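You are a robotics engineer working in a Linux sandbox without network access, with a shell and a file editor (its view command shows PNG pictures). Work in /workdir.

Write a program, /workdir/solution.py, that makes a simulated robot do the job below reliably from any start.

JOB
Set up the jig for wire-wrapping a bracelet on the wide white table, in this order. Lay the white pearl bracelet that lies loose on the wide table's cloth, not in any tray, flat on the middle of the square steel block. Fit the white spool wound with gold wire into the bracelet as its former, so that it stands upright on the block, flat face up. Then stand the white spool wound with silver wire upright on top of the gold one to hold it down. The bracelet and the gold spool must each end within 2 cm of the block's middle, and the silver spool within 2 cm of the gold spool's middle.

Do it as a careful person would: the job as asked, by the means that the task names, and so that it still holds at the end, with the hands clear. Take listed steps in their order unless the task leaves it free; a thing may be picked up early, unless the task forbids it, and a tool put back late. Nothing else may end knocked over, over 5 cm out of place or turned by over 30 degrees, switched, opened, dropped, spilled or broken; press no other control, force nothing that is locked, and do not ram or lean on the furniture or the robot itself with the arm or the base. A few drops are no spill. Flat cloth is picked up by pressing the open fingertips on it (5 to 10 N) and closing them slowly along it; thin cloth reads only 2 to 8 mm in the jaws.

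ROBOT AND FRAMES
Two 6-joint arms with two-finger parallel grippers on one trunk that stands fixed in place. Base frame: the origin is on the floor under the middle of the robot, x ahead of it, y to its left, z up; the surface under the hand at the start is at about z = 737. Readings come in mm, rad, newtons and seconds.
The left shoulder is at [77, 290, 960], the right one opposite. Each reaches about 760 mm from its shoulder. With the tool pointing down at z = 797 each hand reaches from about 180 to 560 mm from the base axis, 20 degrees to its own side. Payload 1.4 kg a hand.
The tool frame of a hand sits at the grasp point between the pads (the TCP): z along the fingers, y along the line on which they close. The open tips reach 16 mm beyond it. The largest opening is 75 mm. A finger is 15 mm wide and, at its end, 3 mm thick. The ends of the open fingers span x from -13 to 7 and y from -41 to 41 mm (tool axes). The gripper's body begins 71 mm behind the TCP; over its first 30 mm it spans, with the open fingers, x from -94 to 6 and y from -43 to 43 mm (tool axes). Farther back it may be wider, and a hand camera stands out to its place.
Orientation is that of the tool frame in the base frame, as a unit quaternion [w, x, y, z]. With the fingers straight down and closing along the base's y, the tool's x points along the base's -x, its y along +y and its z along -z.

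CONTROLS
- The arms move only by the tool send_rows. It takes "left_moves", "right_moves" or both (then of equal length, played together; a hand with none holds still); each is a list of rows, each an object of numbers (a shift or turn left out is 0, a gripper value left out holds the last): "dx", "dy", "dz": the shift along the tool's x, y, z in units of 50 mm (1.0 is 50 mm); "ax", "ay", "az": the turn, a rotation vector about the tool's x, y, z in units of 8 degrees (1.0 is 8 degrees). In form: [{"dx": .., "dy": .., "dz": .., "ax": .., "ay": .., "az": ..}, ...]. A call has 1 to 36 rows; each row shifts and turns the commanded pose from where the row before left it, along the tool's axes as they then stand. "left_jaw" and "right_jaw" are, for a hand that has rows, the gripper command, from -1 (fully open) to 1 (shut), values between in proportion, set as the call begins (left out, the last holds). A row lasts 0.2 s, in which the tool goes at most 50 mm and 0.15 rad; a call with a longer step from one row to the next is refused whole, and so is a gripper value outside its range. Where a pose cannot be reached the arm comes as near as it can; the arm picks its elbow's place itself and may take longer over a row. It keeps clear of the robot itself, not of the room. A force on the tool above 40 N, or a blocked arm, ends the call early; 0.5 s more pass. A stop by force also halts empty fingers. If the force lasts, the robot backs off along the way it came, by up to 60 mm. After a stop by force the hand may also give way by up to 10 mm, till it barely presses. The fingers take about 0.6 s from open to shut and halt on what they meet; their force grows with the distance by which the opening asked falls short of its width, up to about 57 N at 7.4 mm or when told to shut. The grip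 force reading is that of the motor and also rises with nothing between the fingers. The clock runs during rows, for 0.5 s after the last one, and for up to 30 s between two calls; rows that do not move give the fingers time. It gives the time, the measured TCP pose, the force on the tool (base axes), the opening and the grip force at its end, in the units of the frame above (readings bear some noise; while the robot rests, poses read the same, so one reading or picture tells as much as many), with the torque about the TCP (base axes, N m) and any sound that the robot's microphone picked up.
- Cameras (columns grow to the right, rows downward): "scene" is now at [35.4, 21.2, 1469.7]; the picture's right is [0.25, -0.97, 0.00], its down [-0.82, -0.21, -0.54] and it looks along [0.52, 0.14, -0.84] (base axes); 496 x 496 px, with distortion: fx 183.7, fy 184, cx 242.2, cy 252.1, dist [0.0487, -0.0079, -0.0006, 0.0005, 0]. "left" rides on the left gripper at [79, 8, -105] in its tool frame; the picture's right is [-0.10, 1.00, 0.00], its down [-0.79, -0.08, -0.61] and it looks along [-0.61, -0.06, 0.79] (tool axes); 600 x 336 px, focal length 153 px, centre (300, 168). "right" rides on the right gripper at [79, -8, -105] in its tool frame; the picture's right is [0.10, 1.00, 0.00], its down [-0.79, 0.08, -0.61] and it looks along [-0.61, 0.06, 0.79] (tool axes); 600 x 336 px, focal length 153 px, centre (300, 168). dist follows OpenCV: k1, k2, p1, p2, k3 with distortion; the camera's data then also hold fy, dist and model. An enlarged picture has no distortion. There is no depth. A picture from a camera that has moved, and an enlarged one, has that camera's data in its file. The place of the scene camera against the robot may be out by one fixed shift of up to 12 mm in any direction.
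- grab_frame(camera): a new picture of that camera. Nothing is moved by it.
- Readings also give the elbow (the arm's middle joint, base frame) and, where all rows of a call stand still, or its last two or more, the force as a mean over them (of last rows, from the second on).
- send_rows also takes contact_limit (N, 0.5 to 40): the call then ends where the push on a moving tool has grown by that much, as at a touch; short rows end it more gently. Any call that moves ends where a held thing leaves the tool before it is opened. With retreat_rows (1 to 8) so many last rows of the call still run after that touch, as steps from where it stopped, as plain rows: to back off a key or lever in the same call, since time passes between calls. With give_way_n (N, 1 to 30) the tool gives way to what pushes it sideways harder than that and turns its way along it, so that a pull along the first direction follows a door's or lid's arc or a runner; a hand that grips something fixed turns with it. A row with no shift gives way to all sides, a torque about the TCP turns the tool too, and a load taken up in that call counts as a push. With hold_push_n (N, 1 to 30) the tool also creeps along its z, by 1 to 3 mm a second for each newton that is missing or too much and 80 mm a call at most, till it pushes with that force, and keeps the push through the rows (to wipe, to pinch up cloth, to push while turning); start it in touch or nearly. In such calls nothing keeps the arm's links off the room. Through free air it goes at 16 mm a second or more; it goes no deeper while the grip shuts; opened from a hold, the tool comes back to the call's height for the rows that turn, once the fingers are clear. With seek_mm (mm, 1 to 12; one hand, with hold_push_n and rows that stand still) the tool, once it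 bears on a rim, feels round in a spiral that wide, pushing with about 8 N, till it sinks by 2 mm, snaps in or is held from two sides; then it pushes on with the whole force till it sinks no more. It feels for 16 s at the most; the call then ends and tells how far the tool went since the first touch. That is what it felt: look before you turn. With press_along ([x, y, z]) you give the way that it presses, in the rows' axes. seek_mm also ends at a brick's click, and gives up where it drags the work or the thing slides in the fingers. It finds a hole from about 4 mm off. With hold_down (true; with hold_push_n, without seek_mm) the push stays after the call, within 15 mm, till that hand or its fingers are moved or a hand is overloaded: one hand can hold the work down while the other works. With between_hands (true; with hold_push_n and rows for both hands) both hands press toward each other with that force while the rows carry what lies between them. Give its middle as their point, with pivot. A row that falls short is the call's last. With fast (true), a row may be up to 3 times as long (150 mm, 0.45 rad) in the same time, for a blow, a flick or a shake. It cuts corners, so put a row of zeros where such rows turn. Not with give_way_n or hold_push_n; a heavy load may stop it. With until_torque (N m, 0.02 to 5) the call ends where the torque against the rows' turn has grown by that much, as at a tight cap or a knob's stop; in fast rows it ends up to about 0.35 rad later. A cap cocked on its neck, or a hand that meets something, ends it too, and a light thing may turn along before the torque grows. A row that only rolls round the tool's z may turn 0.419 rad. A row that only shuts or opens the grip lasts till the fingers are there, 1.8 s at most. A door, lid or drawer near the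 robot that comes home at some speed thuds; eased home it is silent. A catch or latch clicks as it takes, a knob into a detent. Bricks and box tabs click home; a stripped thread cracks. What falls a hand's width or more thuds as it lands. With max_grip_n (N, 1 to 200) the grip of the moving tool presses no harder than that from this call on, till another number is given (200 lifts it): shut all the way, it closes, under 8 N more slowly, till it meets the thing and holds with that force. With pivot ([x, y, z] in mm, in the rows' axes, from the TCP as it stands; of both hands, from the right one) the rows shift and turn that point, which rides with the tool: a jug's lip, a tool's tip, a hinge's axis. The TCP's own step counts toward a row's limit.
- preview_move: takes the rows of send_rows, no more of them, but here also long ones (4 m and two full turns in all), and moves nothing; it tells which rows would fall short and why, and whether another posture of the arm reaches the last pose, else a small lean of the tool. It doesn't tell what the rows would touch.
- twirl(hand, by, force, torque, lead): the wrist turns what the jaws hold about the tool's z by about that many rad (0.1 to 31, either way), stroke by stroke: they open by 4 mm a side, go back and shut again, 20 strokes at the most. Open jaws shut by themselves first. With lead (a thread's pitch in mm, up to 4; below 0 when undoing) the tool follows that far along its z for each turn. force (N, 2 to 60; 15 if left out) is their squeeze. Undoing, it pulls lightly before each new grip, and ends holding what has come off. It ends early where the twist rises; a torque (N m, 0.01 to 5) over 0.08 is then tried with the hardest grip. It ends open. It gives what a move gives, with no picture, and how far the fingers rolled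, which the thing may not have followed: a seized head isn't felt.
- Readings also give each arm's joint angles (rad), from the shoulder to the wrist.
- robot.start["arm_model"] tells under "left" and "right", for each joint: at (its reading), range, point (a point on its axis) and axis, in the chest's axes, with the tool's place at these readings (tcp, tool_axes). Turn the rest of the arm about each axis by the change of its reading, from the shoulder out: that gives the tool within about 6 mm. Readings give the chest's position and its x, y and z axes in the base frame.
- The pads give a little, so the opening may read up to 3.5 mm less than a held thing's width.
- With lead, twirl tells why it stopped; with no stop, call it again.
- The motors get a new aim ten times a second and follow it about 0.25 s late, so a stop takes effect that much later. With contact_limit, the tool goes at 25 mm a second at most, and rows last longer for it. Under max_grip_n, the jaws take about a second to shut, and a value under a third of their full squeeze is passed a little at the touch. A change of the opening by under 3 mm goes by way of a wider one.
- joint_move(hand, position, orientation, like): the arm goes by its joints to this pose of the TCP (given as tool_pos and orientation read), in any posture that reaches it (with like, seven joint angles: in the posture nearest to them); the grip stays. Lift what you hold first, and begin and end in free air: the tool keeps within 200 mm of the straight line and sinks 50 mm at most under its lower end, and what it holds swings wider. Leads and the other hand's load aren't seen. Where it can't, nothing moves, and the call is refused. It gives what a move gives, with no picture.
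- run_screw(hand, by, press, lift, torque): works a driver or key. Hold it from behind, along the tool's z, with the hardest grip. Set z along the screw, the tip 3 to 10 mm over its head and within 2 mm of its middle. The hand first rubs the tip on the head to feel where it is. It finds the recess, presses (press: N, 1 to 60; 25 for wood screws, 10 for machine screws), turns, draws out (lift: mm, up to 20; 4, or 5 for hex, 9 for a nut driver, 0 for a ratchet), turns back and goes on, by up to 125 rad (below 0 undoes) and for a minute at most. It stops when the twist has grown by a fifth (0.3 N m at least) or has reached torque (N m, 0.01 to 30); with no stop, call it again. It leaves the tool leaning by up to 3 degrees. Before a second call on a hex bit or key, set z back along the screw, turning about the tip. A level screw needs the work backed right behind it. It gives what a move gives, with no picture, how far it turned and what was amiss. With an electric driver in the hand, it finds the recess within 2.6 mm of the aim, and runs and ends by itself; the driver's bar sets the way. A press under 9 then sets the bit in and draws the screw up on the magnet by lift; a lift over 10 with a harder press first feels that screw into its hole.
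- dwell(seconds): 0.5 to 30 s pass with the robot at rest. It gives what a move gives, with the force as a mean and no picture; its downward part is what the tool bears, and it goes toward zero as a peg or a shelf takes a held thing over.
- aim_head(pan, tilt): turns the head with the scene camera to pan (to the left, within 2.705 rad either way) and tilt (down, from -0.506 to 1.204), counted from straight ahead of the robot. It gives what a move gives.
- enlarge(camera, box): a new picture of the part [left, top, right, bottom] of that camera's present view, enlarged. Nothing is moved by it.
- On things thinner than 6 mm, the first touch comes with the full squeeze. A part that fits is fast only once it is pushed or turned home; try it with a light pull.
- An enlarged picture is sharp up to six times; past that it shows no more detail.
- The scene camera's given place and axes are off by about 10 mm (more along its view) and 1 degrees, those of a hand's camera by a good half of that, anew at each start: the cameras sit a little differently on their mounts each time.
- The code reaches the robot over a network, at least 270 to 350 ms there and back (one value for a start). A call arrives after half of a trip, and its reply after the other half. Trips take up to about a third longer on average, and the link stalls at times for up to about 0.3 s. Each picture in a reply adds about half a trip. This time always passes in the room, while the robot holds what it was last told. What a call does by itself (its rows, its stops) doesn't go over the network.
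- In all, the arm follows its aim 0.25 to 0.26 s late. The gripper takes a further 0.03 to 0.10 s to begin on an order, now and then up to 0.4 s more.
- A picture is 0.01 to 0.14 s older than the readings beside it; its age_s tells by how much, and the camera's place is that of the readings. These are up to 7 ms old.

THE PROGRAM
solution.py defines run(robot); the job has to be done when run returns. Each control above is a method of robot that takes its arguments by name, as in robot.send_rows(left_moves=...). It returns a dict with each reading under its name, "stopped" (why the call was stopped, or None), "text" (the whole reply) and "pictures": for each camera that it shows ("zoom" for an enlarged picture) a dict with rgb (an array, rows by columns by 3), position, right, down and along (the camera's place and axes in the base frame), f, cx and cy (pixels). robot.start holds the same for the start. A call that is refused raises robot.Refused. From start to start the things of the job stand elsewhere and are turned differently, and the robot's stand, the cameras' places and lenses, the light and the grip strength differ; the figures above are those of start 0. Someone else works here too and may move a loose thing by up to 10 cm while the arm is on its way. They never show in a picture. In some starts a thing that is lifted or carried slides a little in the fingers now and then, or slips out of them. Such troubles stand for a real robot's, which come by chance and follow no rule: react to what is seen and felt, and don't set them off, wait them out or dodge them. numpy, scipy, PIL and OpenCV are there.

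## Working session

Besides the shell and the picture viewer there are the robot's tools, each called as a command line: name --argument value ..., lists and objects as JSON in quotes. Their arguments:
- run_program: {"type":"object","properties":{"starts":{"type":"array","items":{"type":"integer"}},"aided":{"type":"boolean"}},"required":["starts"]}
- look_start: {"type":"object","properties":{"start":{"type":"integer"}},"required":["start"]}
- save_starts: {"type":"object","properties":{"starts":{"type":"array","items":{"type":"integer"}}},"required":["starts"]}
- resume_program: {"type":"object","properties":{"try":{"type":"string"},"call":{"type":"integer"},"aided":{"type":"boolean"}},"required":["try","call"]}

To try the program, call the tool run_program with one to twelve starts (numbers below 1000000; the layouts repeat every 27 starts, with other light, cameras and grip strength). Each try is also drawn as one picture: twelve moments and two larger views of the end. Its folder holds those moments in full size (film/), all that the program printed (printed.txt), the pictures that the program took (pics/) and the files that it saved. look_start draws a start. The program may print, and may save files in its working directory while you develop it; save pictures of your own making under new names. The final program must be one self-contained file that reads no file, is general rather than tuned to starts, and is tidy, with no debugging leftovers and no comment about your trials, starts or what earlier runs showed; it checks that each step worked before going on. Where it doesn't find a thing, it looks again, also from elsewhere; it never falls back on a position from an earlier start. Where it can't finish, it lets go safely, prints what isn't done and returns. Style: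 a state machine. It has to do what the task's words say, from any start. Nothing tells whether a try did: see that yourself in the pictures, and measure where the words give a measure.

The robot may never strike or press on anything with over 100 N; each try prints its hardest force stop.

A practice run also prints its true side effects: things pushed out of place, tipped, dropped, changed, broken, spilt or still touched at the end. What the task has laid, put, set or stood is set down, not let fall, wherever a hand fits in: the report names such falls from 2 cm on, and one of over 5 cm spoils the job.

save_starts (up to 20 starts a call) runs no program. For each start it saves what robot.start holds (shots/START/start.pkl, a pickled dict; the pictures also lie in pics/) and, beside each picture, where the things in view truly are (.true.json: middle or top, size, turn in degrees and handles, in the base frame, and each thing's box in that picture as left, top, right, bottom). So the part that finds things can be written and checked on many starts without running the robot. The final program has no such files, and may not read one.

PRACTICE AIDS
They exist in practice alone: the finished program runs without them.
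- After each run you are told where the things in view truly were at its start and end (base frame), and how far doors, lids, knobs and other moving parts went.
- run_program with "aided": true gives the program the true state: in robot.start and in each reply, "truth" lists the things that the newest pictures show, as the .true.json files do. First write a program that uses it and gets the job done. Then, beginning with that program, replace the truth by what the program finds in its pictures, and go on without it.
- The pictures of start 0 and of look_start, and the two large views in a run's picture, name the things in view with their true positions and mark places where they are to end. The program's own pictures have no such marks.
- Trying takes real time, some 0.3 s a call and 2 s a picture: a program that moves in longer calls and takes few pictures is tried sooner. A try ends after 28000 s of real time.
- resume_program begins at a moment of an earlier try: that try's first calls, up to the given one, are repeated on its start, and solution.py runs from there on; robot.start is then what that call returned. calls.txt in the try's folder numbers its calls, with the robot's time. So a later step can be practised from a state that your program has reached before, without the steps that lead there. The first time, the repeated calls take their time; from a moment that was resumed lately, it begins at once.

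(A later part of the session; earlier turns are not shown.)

```bash
cd /workdir && cat build.sh && wc -l src/*.py && cat src/a_head.py src/b_shapes.py
```

```text
#!/bin/bash
cd /workdir; cat src/[a-f]_*.py > core.py
if [ "$1" = final ]; then cp core.py solution.py; else cat core.py src/z_dev.py > solution.py; fi
   76 src/a_head.py
  186 src/b_shapes.py
  222 src/c_vision.py
  149 src/d_hand.py
  327 src/e_job.py
   59 src/z_dev.py
 1019 total
"""Sets up the wire-wrapping jig: bracelet on the block, gold spool in it, silver spool on top.

The scene camera tells roughly where the things are. Each hand then measures them with its own
camera, by fitting their outlines to the edges in enlarged pictures, and steers the held thing
onto its seat by what it sees of both. Lengths are in mm and angles in rad.
"""
from collections import namedtuple

import cv2
import numpy as np
from scipy.spatial.transform import Rotation

UP = np.array([0.0, 0.0, 1.0])
TABLE_Z = 745.0


# ---------------------------------------------------------------- geometry

def turn(vector):
    """The rotation matrix of a rotation vector."""
    return Rotation.from_rotvec(vector).as_matrix()


def turn_vector(matrix):
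    return Rotation.from_matrix(matrix).as_rotvec()


def unit(v):
    return v / np.maximum(np.linalg.norm(v, axis=-1, keepdims=True), 1e-9)


def flat(v):
    return v * np.array([1.0, 1.0, 0.0])


def length(v):
    return float(np.linalg.norm(v))


def tipping(a, b):
    """The shortest rotation vector that takes direction a to direction b."""
    axis = np.cross(a, b)
    return unit(axis) * np.arctan2(length(axis), a @ b)


class Pose:
    """A place p and an orientation R."""

    def __init__(self, p, R=None):
        self.p = np.array(p, float)
        self.R = np.eye(3) if R is None else R

    def __matmul__(self, other):
        return Pose(self.outward(other.p), self.R @ other.R)

    def inverse(self):
        return Pose(-self.p @ self.R, self.R.T)

    def outward(self, points):
        return points @ self.R.T + self.p

    def inward(self, points):
        return (points - self.p) @ self.R

    def shifted(self, by):
        return Pose(self.p + by, self.R)

    def turned(self, vector, about):
        R = turn(vector)
        return Pose(about + R @ (self.p - about), R @ self.R)

    @property
    def axis(self):
        return self.R[:, 2]


# ---------------------------------------------------------------- shapes
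# A shape's origin is the middle of its underside. Its outline is a set of edge samples: a point,
# a tangent that keeps the inside on the viewer's left, the picture channel in which the edge
# shows, and whether that channel rises (+1) or falls (-1) outward (0: either way).

LIGHT, GOLD = 0, 1
Outline = namedtuple("Outline", "points tangents channel sign")


def samples(points, tangents, channel, sign):
    count = len(points)
    return Outline(points, tangents, np.full(count, channel), np.full(count, sign))


def joined(parts):
    return Outline(*(np.concatenate(column) for column in zip(*parts)))


def chosen(outline, keep):
    return Outline(*(column[keep] for column in outline))


def circle(radius, z, count, start=0.0, span=2 * np.pi):
    """Points and tangents of a level arc."""
    angle = start + span * (np.arange(count) + 0.5) / count
    cos, sin = np.cos(angle), np.sin(angle)
    return np.c_[radius * cos, radius * sin, np.full(count, z)], np.c_[-sin, cos, 0 * cos]


def line(a, b, count):
    a, b = np.array(a, float), np.array(b, float)
    share = (np.arange(count)[:, None] + 0.5) / count
    return a + share * (b - a), np.tile(unit(b - a), (count, 1))


def behind_cylinder(points, eye, radius, low, high):
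    """Which points an upright cylinder round the z axis hides from the eye."""
    ray = unit(eye - points)
    rise = np.where(np.abs(ray[:, 2]) < 1e-6, 1e-6, ray[:, 2])
    ends = np.sort([(low - points[:, 2]) / rise, (high - points[:, 2]) / rise], axis=0)
    first = np.maximum(ends[0], 0.0)
    nearest = -np.sum(flat(points) * ray, axis=1) / (np.sum(flat(ray) ** 2, axis=1) + 1e-9)
    inside = points + ray * np.clip(nearest, first, np.maximum(first, ends[1]))[:, None]
    return (ends[1] > first) & (np.linalg.norm(flat(inside), axis=1) < radius)


class Bracelet:
    """A ring of 26 beads, every fifth one golden."""

    height, radius, string, bead = 8.0, 37.0, 33.0, 3.8
    face = height / 2
    turns = np.radians(np.arange(0, 360, 5))
    least_quality = 0.2
    beads = circle(string, face, 26)[0]
    golden = np.arange(26) % 5 == 0

    def hides(self, points, eye, margin=0.0):
        ray = unit(eye - points)
        to_bead = self.beads[None] - points[:, None]
        ahead = np.einsum("pbk,pk->pb", to_bead, ray)
        aside = np.sum(to_bead ** 2, axis=2) - ahead ** 2
        return np.any((ahead > 0) & (aside < (self.bead + margin) ** 2), axis=1)

    def outline(self, eye, coarse):
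        rim, along = circle(self.bead, 0.0, 14)
        parts = []
        for middle, golden in zip(self.beads, self.golden):
            if golden or not coarse:
                toward = unit(eye - middle)
                right = unit(np.cross(UP, toward))
                axes = np.array([right, np.cross(toward, right), toward])
                parts.append(samples(middle + (1.0 if golden else 0.9) * rim @ axes, along @ axes,
                                     GOLD if golden else LIGHT, -1))
        outline = joined(parts)
        lifted = outline.points + 0.5 * unit(eye - outline.points)
        return chosen(outline, ~self.hides(lifted, eye))

    def score(self, plan, yaw):
        beads = self.beads @ turn(UP * yaw).T
        plain = np.vstack([beads[~self.golden], circle(20, 0, 6)[0], circle(46, 0, 10)[0]])
        return plan.mean("gold", beads[self.golden]) - 1.5 * plan.mean("gold", plain)


class Spool:
    """Two white flanges with wire between them and a dark hole down the middle."""

    height, radius, flange, wire, hole = 26.0, 27.9, 2.2, 24.5, 4.6
    face = height
    turns = [0.0]
    least_quality = 0.25

    def __init__(self, golden):
        self.golden = golden

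    def hides(self, points, eye, margin=0.0):
        return (behind_cylinder(points, eye, self.wire + margin, 0.0, self.height)
                | behind_cylinder(points, eye, self.radius + margin, -margin, self.flange)
                | behind_cylinder(points, eye, self.radius + margin,
                                  self.height - self.flange, self.height + margin))

    def near_arc(self, eye, radius, z, count):
        half = np.arccos(min(radius / max(length(flat(eye)), 1e-6), 0.9))
        return circle(radius, z, count, np.arctan2(eye[1], eye[0]) - half, 2 * half)

    def outline(self, eye, coarse):
        under_top = self.height - self.flange
        away = np.arctan2(-eye[1], -eye[0])
        wire_edge = (GOLD, -1) if self.golden else (LIGHT, 0)
        foot = self.near_arc(eye, self.wire, self.flange, 30)
        left, right = flat(self.near_arc(eye, self.wire, 0.0, 200)[0][[0, -1]])
        below_top = self.near_arc(eye, self.radius, under_top, 30)
        parts = [samples(*circle(self.hole, self.height, 24), LIGHT, 1),
                 samples(*circle(self.radius, self.height, 36, away - 1.7, 3.4), LIGHT, 0),
                 samples(*below_top, *((GOLD, 1) if self.golden else (LIGHT, -1))),
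                 samples(*foot, *wire_edge),
                 samples(*line(left + UP * under_top, left + UP * self.flange, 12), *wire_edge),
                 samples(*line(right + UP * self.flange, right + UP * under_top, 12), *wire_edge)]
        if not coarse:
            parts.append(samples(*self.near_arc(eye, self.radius, 0.0, 30), LIGHT, -1))
        outline = joined(parts)
        lifted = outline.points + 0.3 * unit(eye - outline.points)
        return chosen(outline, ~self.hides(lifted, eye, -0.1))

    def band(self, eye):
        """Points on the part of the wire that faces the eye and is not hidden."""
        points = np.vstack([self.near_arc(eye, self.wire, z, 12)[0][2:-2] for z in (5, 8, 11, 14)])
        return points[~self.hides(points + 4 * unit(eye - points), eye)]

    def score(self, plan, yaw):
        face = np.vstack([circle(11, 0, 12)[0], circle(19, 0, 16)[0]])
        depth = plan.mean("light", face) - plan.mean("light", circle(2, 0, 4)[0])
        return (0.5 * np.minimum(depth, 1.2) + 0.6 * plan.edges(*circle(self.radius, 0, 48))
                - plan.mean("colour", face) - plan.mean("rough", face))


class Block:
    """The square steel block."""

    height, radius, half = 20.0, 71.0, 49.6
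    face = height
    turns = np.radians(np.arange(0, 90, 5))
    least_quality = 0.4
    corners = half * np.array([[1, -1, 0], [1, 1, 0], [-1, 1, 0], [-1, -1, 0]], float)

    def sides(self):
        return zip(self.corners, np.roll(self.corners, -1, axis=0))

    def outline(self, eye, coarse):
        top = UP * (self.height - 0.4)
        facing = [eye @ unit(a + b) > self.half + 5 for a, b in self.sides()]
        parts = []
        for i, (a, b) in enumerate(self.sides()):
            parts.append(samples(*line(a + top, b + top, 24), LIGHT, 0))
            if facing[i] and not coarse:
                parts.append(samples(*line(a, b, 12), LIGHT, 0))
            if facing[i] != facing[i - 1]:
                parts.append(samples(*line(a, a + top, 5), LIGHT, 0))
        return joined(parts)

    def score(self, plan, yaw):
        R = turn(UP * yaw)
        sides = [plan.edges(*line(R @ a, R @ b, 16)) for a, b in self.sides()]
        face = np.vstack([circle(42, 0, 12)[0], circle(56, 0, 12)[0]])
        return (np.mean(sides, axis=0) + np.min(sides, axis=0)) / 2 - plan.mean("colour", face)


class Fingers:
    """The two fingers at some opening, in the tool frame."""

    # One finger as seen from the hand's camera; y is counted from its gripping face.
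    contour = np.array([[-80, 4, -60], [-3.8, 0, 16.5], [7, 0, 16], [7.6, 2, 15.2],
                        [10, 6.2, -14.2], [10.9, 24.9, -60], [5, 40, -75]])

    def __init__(self, opening):
        one = self.contour + [0, opening / 2, 0]
        self.both = [one, (one * [1, -1, 1])[::-1]]

    def outline(self, eye, coarse):
        parts = []
        for contour in self.both:
            for a, b in zip(contour, contour[1:]):
                points, tangents = line(a, b, int(length(b - a) / 2) + 4)
                parts.append(chosen(samples(points, -tangents, LIGHT, 1), points[:, 2] > -12))
        return joined(parts)
```

```bash
cd /workdir && cat src/c_vision.py
```

```text
# ---------------------------------------------------------------- vision

Fit = namedtuple("Fit", "pose quality seen")


def blurred(image, sigma):
    return cv2.GaussianBlur(image, (0, 0), sigma)


def sampled(image, pixels):
    """The image's values at pixel places given as rows by columns by 2."""
    return cv2.remap(image, pixels.astype(np.float32), None, cv2.INTER_LINEAR,
                     borderMode=cv2.BORDER_REPLICATE)


def camera_pose(picture):
    axes = np.array([picture["right"], picture["down"], picture["along"]]).T
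    return Pose(picture["position"], Rotation.from_matrix(axes).as_matrix())


def box_round(picture, camera, point, radius):
    """The part of a camera's plain picture that shows a ball of this radius round a point."""
    size = np.array(picture["rgb"].shape[1::-1], float)
    local = camera.inward(point)
    depth = max(local[2], 40.0)
    middle = np.array([picture["cx"], picture["cy"]]) + picture["f"] * local[:2] / depth
    half = size / 2 * np.clip(2 * picture["f"] * radius / depth / size[1], 1 / 6, 0.9)
    middle = np.clip(middle, half, size - half)
    return [int(round(v)) for v in np.r_[middle - half, middle + half]]


class View:
    """One picture without distortion, with its camera and the channels used for fitting."""

    def __init__(self, picture):
        self.camera = camera_pose(picture)
        self.f = picture["f"]
        self.middle = np.array([picture["cx"], picture["cy"]])
        rgb = blurred(picture["rgb"].astype(np.float32), 0.8)
        grey = rgb.mean(axis=2)
        tint = np.ptp(rgb, axis=2) / (grey + 1)
        white = (tint <= np.quantile(tint, 0.6)) & (grey >= np.quantile(grey, 0.3))
        if white.any():
            cast = np.median(rgb[white], axis=0) + 1
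            rgb *= cast.mean() / cast
        red, blue = rgb[..., 0], rgb[..., 2]
        self.light = np.log(grey + 15)
        self.gold = np.clip((red - blue) / (red + blue + 25) / 0.4, 0, 1)
        self.colour = np.clip(np.ptp(rgb, axis=2) / (grey + 25) / 0.5 - 0.2, 0, 1)
        self.blind = np.ones(grey.shape, np.uint8)
        self.blind[3:-3, 3:-3] = 0

    def project(self, points):
        local = self.camera.inward(points)
        return self.middle + self.f * local[..., :2] / np.maximum(local[..., 2:], 1.0)

    def scale(self, point):
        """Pixels to the mm at a point."""
        return self.f / max(self.camera.inward(point)[2], 30.0)

    def blank(self, polygon, margin):
        """Leaves out the part of the picture that a polygon in space covers."""
        corners = [np.round(self.project(polygon)).astype(np.int32)]
        cv2.fillPoly(self.blind, corners, 1)
        cv2.polylines(self.blind, corners, True, 1, int(2 * margin * self.scale(polygon[2])) + 1)

    def blank_thing(self, shape, pose):
        rims = pose.outward(np.vstack([circle(shape.radius, z, 24)[0] for z in (0, shape.height)]))
        hull = cv2.convexHull(self.project(rims).astype(np.float32), returnPoints=False)
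        self.blank(rims[hull.ravel()], 0.8)

    def shows(self, pixels):
        rows, columns = self.blind.shape
        x, y = np.clip(np.round(pixels), 0, [columns - 1, rows - 1]).astype(int).T
        return self.blind[y, x] == 0

    def wire_matches(self, spool, pose):
        """Whether the wire of a spool at this pose is in sight and of that spool's colour."""
        pixels = self.project(pose.outward(spool.band(pose.inward(self.camera.p))))
        pixels = pixels[self.shows(pixels)]
        return len(pixels) > 3 and (np.median(sampled(self.gold, pixels[None])) > 0.35) == spool.golden

    def edges_near(self, pixels, normals, outline, reach, grain):
        """How far along each normal the best edge lies (pixels), and how clear it is (0 to 1)."""
        step = grain / 2
        offsets = step * np.arange(-np.ceil(reach / step) - 2, np.ceil(reach / step) + 3)
        across = pixels[:, None] + offsets[None, :, None] * normals[:, None]
        aside = grain * normals[:, None, ::-1] * [1, -1]
        light, gold = (sum(sampled(image, across + k * aside) for k in (-1, 0, 1)) / 3
                       for image in (self.light, self.gold))
        profile = np.where(outline.channel[:, None] == GOLD, 0.4 * gold, light)
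        slope = profile[:, 2:] - profile[:, :-2]
        sign = outline.sign[:, None]
        slope = np.where(sign == 0, np.abs(slope), sign * slope)
        before, here, after = slope[:, :-2], slope[:, 1:-1], slope[:, 2:]
        offsets = offsets[2:-2]
        clear = np.where((here >= before) & (here > after) & (here > 0),
                         here / (np.abs(here) + 0.03), 0.0)
        best = np.argmax(clear * np.exp(-0.7 * (offsets / reach) ** 2), axis=1)
        at = np.arange(len(best)), best
        bend = np.minimum(before[at] - 2 * here[at] + after[at], -1e-6)
        return offsets[best] + step * np.clip((before[at] - after[at]) / (2 * bend), -1, 1), clear[at]


class Plan:
    """A picture redrawn as seen from straight above a level plane."""

    cell = 1.5

    def __init__(self, view, middle, extent):
        x, y = (np.arange(-half, half, self.cell) for half in np.broadcast_to(extent, 2))
        self.places = middle + np.stack([*np.meshgrid(x, y), np.zeros((len(y), len(x)))], axis=-1)
        pixels = view.project(self.places)
        self.shown = view.shows(pixels.reshape(-1, 2)).reshape(pixels.shape[:2])
        soften = max(0.3, 0.3 * self.cell * view.scale(middle))
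        light, gold, colour = (sampled(blurred(image, soften), pixels)
                               for image in (view.light, view.gold, view.colour))
        dy, dx = np.gradient(light)
        steep = dx * dx + dy * dy
        weight = self.shown / (steep + 0.02 ** 2)
        maps = {"light": light, "gold": blurred(gold * self.shown, 0.7), "colour": colour,
                "rough": steep / (steep + 0.1 ** 2) * self.shown,
                "straight": 1.5 * blurred((dx * dx - dy * dy) * weight, 1.2),
                "slanted": 1.5 * blurred(2 * dx * dy * weight, 1.2)}
        self.border = int(75 / self.cell)
        self.maps = {name: np.pad(image.astype(np.float32), self.border, mode="edge")
                     for name, image in maps.items()}

    def mean(self, name, offsets, weights=None):
        """For each place, the mean of a map over the points at these offsets from it."""
        rows, columns = self.shown.shape
        total = np.zeros((rows, columns), np.float32)
        cells = np.round(offsets[:, :2] / self.cell).astype(int) + self.border
        for i, (x, y) in enumerate(cells):
            part = self.maps[name][y:y + rows, x:x + columns]
            total += part if weights is None else np.float32(weights[i]) * part
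        return total / len(cells)

    def edges(self, offsets, tangents):
        """For each place, how well the edges at these offsets follow the tangents."""
        x, y = tangents[:, 0], tangents[:, 1]
        return self.mean("straight", offsets, y * y - x * x) - self.mean("slanted", offsets, 2 * x * y)


def candidates(view, shape, around, extent, depths=(1.0,), count=4):
    """The likeliest upright poses of a shape within extent of a place, best first."""
    found = []
    for depth in depths:
        middle = view.camera.p + depth * (around + UP * shape.face - view.camera.p)
        plan = Plan(view, middle, np.add(extent, shape.radius))
        scores = np.array([shape.score(plan, yaw) for yaw in shape.turns])
        best = scores.max(axis=0)
        peaks = best >= cv2.dilate(best, np.ones((15, 15)))
        peaks &= np.all(np.abs(plan.places - middle)[..., :2] <= extent, axis=-1) & (best > 0.05)
        for y, x in sorted(np.argwhere(peaks), key=lambda at: -best[tuple(at)])[:count]:
            yaw = shape.turns[scores[:, y, x].argmax()]
            found.append((best[y, x], Pose(plan.places[y, x] - UP * shape.face, turn(UP * yaw))))
    return [pose for _, pose in sorted(found, key=lambda pair: -pair[0])[:count]]


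def fit(view, shape, guess, spread=20.0, lean=0.05, covers=(), reaches=(6, 4, 2.5, 1.5, 1, 0.8, 0.8)):
    """Moves a guessed pose till the shape's outline lies on the picture's edges.

    spread and lean tell how far the place and the axis may be off; covers are other things, as
    (shape, pose), that may hide parts of it. The quality is the share of the outline in sight that
    has found a clear edge, and seen is the share that is in sight.
    """
    pose, eye = guess, view.camera.p
    firmness = 1 / np.r_[np.broadcast_to(spread, 3), np.broadcast_to(lean, 3)]
    if np.ndim(lean) == 0:
        firmness[5] = 1.0
    for reach in reaches:
        scale = view.scale(pose.p)
        grain = max(1.0, 0.3 * scale)
        outline = shape.outline(pose.inward(eye), reach > 2)
        points = pose.outward(outline.points)
        keep = view.shows(view.project(points))
        for other, place in covers:
            keep &= ~other.hides(place.inward(points), place.inward(eye), 0.7)
        if keep.sum() < 12:
            return Fit(guess, 0.0, 0.0)
        outline, points = chosen(outline, keep), points[keep]
        pixels = view.project(points)
        along = unit(view.project(points + 0.1 * outline.tangents @ pose.R.T) - pixels)
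        normals = along[:, ::-1] * [-1, 1]
        reach = max(reach * scale, 1.5)
        gaps, clear = view.edges_near(pixels, normals, outline, reach, grain)

        local = view.camera.inward(points)
        slant = -np.sum(normals * local[:, :2], axis=1) / local[:, 2]
        pull = (np.c_[normals, slant] * view.f / local[:, 2:]) @ view.camera.R.T
        effect = np.c_[pull, np.cross(points - pose.p, pull)]
        strayed = np.r_[pose.p - guess.p, turn_vector(pose.R @ guess.R.T)]
        noise, left = reach / 3, gaps
        for loosened in (3, 2, 1, 1):
            weights = clear ** 2 / (1 + (left / (loosened * noise)) ** 2) ** 2
            weights *= 60 / len(gaps) / noise ** 2
            step = np.linalg.solve(effect.T @ (weights[:, None] * effect) + np.diag(firmness ** 2),
                                   effect.T @ (weights * gaps) - firmness ** 2 * strayed)
            left = gaps - effect @ step
        pose = Pose(pose.p + step[:3], turn(step[3:]) @ pose.R)
    quality = np.mean(clear * np.exp(-(left / max(0.4 * scale, 0.7)) ** 2))
    return Fit(pose, float(quality), float(keep.mean()))


def find(view, shape, around, extent, up=UP, depths=(1.0,), spread=15.0, lean=0.05, count=4):
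    """Clear fits of a shape that stands within extent of a place, best first."""
    fits = []
    for guess in candidates(view, shape, around, extent, depths, count):
        guess = guess.turned(tipping(UP, up), guess.p + UP * shape.face)
        found = fit(view, shape, guess, spread, lean)
        if is_clear(view, shape, found):
            fits.append(found)
    return sorted(fits, key=lambda found: -found.quality)


def is_clear(view, shape, found):
    if found.quality < shape.least_quality or found.seen < 0.3:
        return False
    return not isinstance(shape, Spool) or view.wire_matches(shape, found.pose)
```

```bash
cd /workdir && cat src/d_hand.py src/z_dev.py
```

```text
# ---------------------------------------------------------------- one arm with its hand and camera

FULL_OPENING = 75.0
WRIST = np.array([-44.0, 0.0, -166.3])   # where the last two joint axes cross, in the tool frame
WRIST_LINK = 74.0                        # from there back to the wrist's pitch axis
SHOULDER_OFFSET = 20.0                   # from the shoulder's upright axis to its pitch axis
EASY_SPAN, FULL_SPAN = 500.0, 513.0      # shoulder to wrist: planned for, and the most to be used


class Setback(Exception):
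    """A step did not work out."""


def tool_axes(heading, tilt, up=UP):
    """The fingers point down, leaning by tilt toward the heading, and close along a level line."""
    return (turn(tipping(UP, up)) @ turn(UP * heading) @ turn([0, -tilt, 0])
            @ np.diag([-1.0, 1.0, -1.0]))


def rows_between(start, end, step):
    """Equal rows, in the units of send_rows, from one commanded pose to another."""
    spin = turn_vector(start.R.T @ end.R)
    count = int(max(1, np.ceil(length(end.p - start.p) / step), np.ceil(length(spin) / 0.1)))
    rows = []
    for i in range(count):
        shift = (end.p - start.p) / count @ start.R @ turn(spin * i / count)
        values = np.r_[shift / 50, np.degrees(spin / count) / 8]
        rows.append(dict(zip(("dx", "dy", "dz", "ax", "ay", "az"), map(float, values))))
    return rows


class Hand:
    def __init__(self, robot, side):
        self.robot, self.side = robot, side
        model = robot.start["arm_model"][side]
        self.shoulder = np.add(robot.start["chest position"],
                               [*model["point"][0][:2], model["point"][1][2]])
        self.home = Pose(self.shoulder + [270, np.sign(self.shoulder[1]) * 100, 40], tool_axes(0, 0))
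        self.read(robot.start)
        self.command = self.pose
        self.plain_picture = robot.start["pictures"][side]
        self.told_mount = self.pose.inverse() @ camera_pose(self.plain_picture)
        self.mount = self.told_mount
        self.calibrated = False
        self.up = UP   # the true upright, in the frame of this arm's readings

    def read(self, reply):
        w, x, y, z = reply[self.side + "_orientation"]
        self.pose = Pose(reply[self.side + "_tool_pos"], Rotation.from_quat([x, y, z, w]).as_matrix())
        self.opening = reply[self.side + "_grip_width"]

    # reach

    def heading(self, point):
        return np.arctan2(point[1] - self.shoulder[1], point[0] - self.shoulder[0])

    def span(self, pose):
        """How far the arm must stretch from shoulder to wrist for a tool pose."""
        wrist = pose.outward(WRIST) - self.shoulder
        outward = unit(flat(wrist))
        link = unit((pose.axis @ outward) * outward + pose.axis[2] * UP)
        return length(wrist - WRIST_LINK * link - SHOULDER_OFFSET * outward)

    def drawn_in(self, pose, span=EASY_SPAN):
        """The pose, moved toward the robot as far as the arm's length asks."""
        inward = unit(flat(self.shoulder - pose.p))
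        for _ in range(200):
            if self.span(pose) <= span:
                break
            pose = pose.shifted(2 * inward)
        return pose

    # motion

    def move(self, *poses, step=30.0, **options):
        """Commands the tool through these poses and lets it come to rest."""
        rows, last = [], self.command
        for pose in poses:
            rows += rows_between(last, pose, step)
            last = pose
        rows.append({"dx": 0.0})
        for first in range(0, len(rows), 36):
            reply = self.robot.send_rows(**{self.side + "_moves": rows[first:first + 36]}, **options)
            self.read(reply)
            if reply["stopped"] or "out of reach" in reply["text"]:
                self.command = self.pose
                raise Setback(f"the {self.side} arm stopped: {reply['stopped'] or 'out of reach'}")
        self.command = last

    def set_opening(self, opening, force=200):
        jaw = float(np.clip(1 - 2 * opening / FULL_OPENING, -1, 1))
        self.move(self.command, self.command, self.command,
                  max_grip_n=force, **{self.side + "_jaw": jaw})

    def rise(self, height):
        """Goes straight up till the tool is at that height."""
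        if self.pose.p[2] < height:
            raised = Pose([*self.command.p[:2], height], self.command.R)
            self.move(self.drawn_in(raised, FULL_SPAN - 3), step=15.0)

    def go_home(self):
        if length(self.command.p - self.home.p) > 1:
            self.rise(TABLE_Z + 130)
            self.move(self.home, step=40.0)

    def steer(self, point, goal, within, tries=6):
        """Brings a point of the tool frame to a goal, by the readings.

        The joints' friction swallows small changes of the command, so the error is added to the
        command again and again. A little too low is left alone, since going up and down again
        shifts the hand sideways.
        """
        for _ in range(tries):
            error = goal - self.pose.outward(point)
            if length(flat(error)) < within and -1 - within < error[2] < 4:
                return
            if 0 < error[2] < 4:
                error = flat(error)
            self.move(self.command.shifted(error), step=5.0)

    # sight

    def look(self, point, radius, mask_fingers=True):
        """An enlarged view round a point; it also renews the tool's pose."""
        box = box_round(self.plain_picture, self.pose @ self.mount, point, radius)
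        view = View(self.robot.enlarge(camera=self.side, box=box)["pictures"]["zoom"])
        self.pose = view.camera @ self.told_mount.inverse()
        view.camera = self.pose @ self.mount
        if mask_fingers:
            for finger in Fingers(self.opening).both:
                view.blank(self.pose.outward(finger), 1.5)
        return view

    def calibrate(self):
        """Finds where the camera truly sits against the open fingers."""
        view = self.look(self.pose.outward(np.array([0.0, 0.0, 8.0])), 42.0, mask_fingers=False)
        fits = [fit(view, Fingers(self.opening), self.pose.shifted(depth * view.camera.axis),
                    10.0, np.full(3, 0.004), reaches=(10, 7, 5, 3, 2, 1, 0.8, 0.8))
                for depth in (-14, 0, 14)]
        best = max(fits, key=lambda found: found.quality)
        if best.quality > 0.55:
            self.mount = best.pose.inverse() @ view.camera
            self.calibrated = True

    def note_upright(self, pose):
        """Learns the true upright from a thing that lies level."""
        self.up = unit(self.up + pose.axis)




# ================= development recorder
import pickle as _pickle, traceback as _tb
np.set_printoptions(precision=1, suppress=True, linewidth=200)
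_LOG, _TXT = [], []
def _say(*a): _TXT.append(' '.join(str(x) for x in a))
class _Rec:
    def __init__(s, r): s._r = r; s.start = r.start; s.Refused = r.Refused; s.n = 0
    def __getattr__(s, name):
        f = getattr(s._r, name)
        def call(**k):
            r = f(**k); s.n += 1; _LOG.append(dict(n=s.n, call=name, args=k, r=r, fits=[]))
            return r
        return call
_move = Hand.move
def _m(self, *p, **k):
    b = self.pose.p
    try: _move(self, *p, **k)
    finally:
        r = _LOG[-1]['r']
        _say(f"   {_LOG[-1]['n']} mv {self.side[0]} t{r['t']} p", self.pose.p, 'd', self.pose.p - b, 'lag', self.pose.p - self.command.p, 'F', r[self.side + '_force'], 'w', self.opening, r[self.side + '_gripper_force'], f'span {self.span(self.command):.0f}', r['stopped'] or '', [l for l in r['text'].split('\n') if 'sound' in l or 'hear' in l] or '')
Hand.move = _m
_fit = fit
def fit(view, shape, guess, *a, **k):
    f = _fit(view, shape, guess, *a, **k)
    e = [e for e in _LOG if e['call'] == 'enlarge'][-1]
    e['cam'] = (view.camera.p, view.camera.R)
    e['fits'].append((type(shape).__name__, getattr(shape, 'golden', None) is True, f.pose.p, f.pose.R, f.quality, f.seen, guess.p, guess.R))
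    return f
def _wrap(name, after=None):
    g = getattr(Job, name)
    def w(self, *a, **k):
        if not after: _say('==', name, self.thing.name if self.thing else '')
        r = g(self, *a, **k)
        if after: after(self, r, *a)
        return r
    w.__name__ = name; setattr(Job, name, w)
def _lean(a, b): return np.degrees(tipping(a, b))[:2]
def _q():
    e = [e for e in _LOG if e['call'] == 'enlarge'][-1]
    return f"{e['n']} " + ' '.join(f'{f[0][:2]}{f[4]:.2f}/{f[5]:.1f}' for f in e['fits'][-5:])
for _n in 'survey approach descend grasp carry align lower set_down release recover check inspect finish give_up'.split():
    if hasattr(Job, _n): _wrap(_n)
_wrap('choose', lambda s, r: s.thing and _say('choose', s.thing.name, s.hand.side, round(np.degrees(s.stance.tilt)), s.stance.side, 'spot', s.spot, [s.where(t)[:2] for t in s.things], s.scene_error()))
_wrap('search', lambda s, r, t, p, *a: _say('  search', t.name, r.p, 'off', r.p - p, _q(), 'mount', s.hand.mount.p - s.hand.told_mount.p))
_wrap('track', lambda s, r, v, t, p, *a: _say('  track', t.name, r.p, 'd', r.p - p.p, 'lean', _lean(UP, r.axis), _q()))
_wrap('see_held', lambda s, r, *a: _say('  held', s.in_hand.p, 'lean', _lean(s.hand.up, s.held_pose().axis), _q()))
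_wrap('see_both', lambda s, r, *a: _say('  OFFSET', s.offset()[0][:2], round(s.offset()[1], 1)))
_print = print
def print(*a):
    _say('!!', *a); _print(*a)
def run(robot):
    try: Job(_Rec(robot)).run()
    except Exception: print(_tb.format_exc())
    open('trace.txt', 'w').write('\n'.join(_TXT) + '\n')
    for e in _LOG:
        for p in e['r'].get('pictures', {}).values(): p['rgb'] = cv2.imencode('.png', p['rgb'])[1]
    _pickle.dump(_LOG, open('log.pkl', 'wb'))
```

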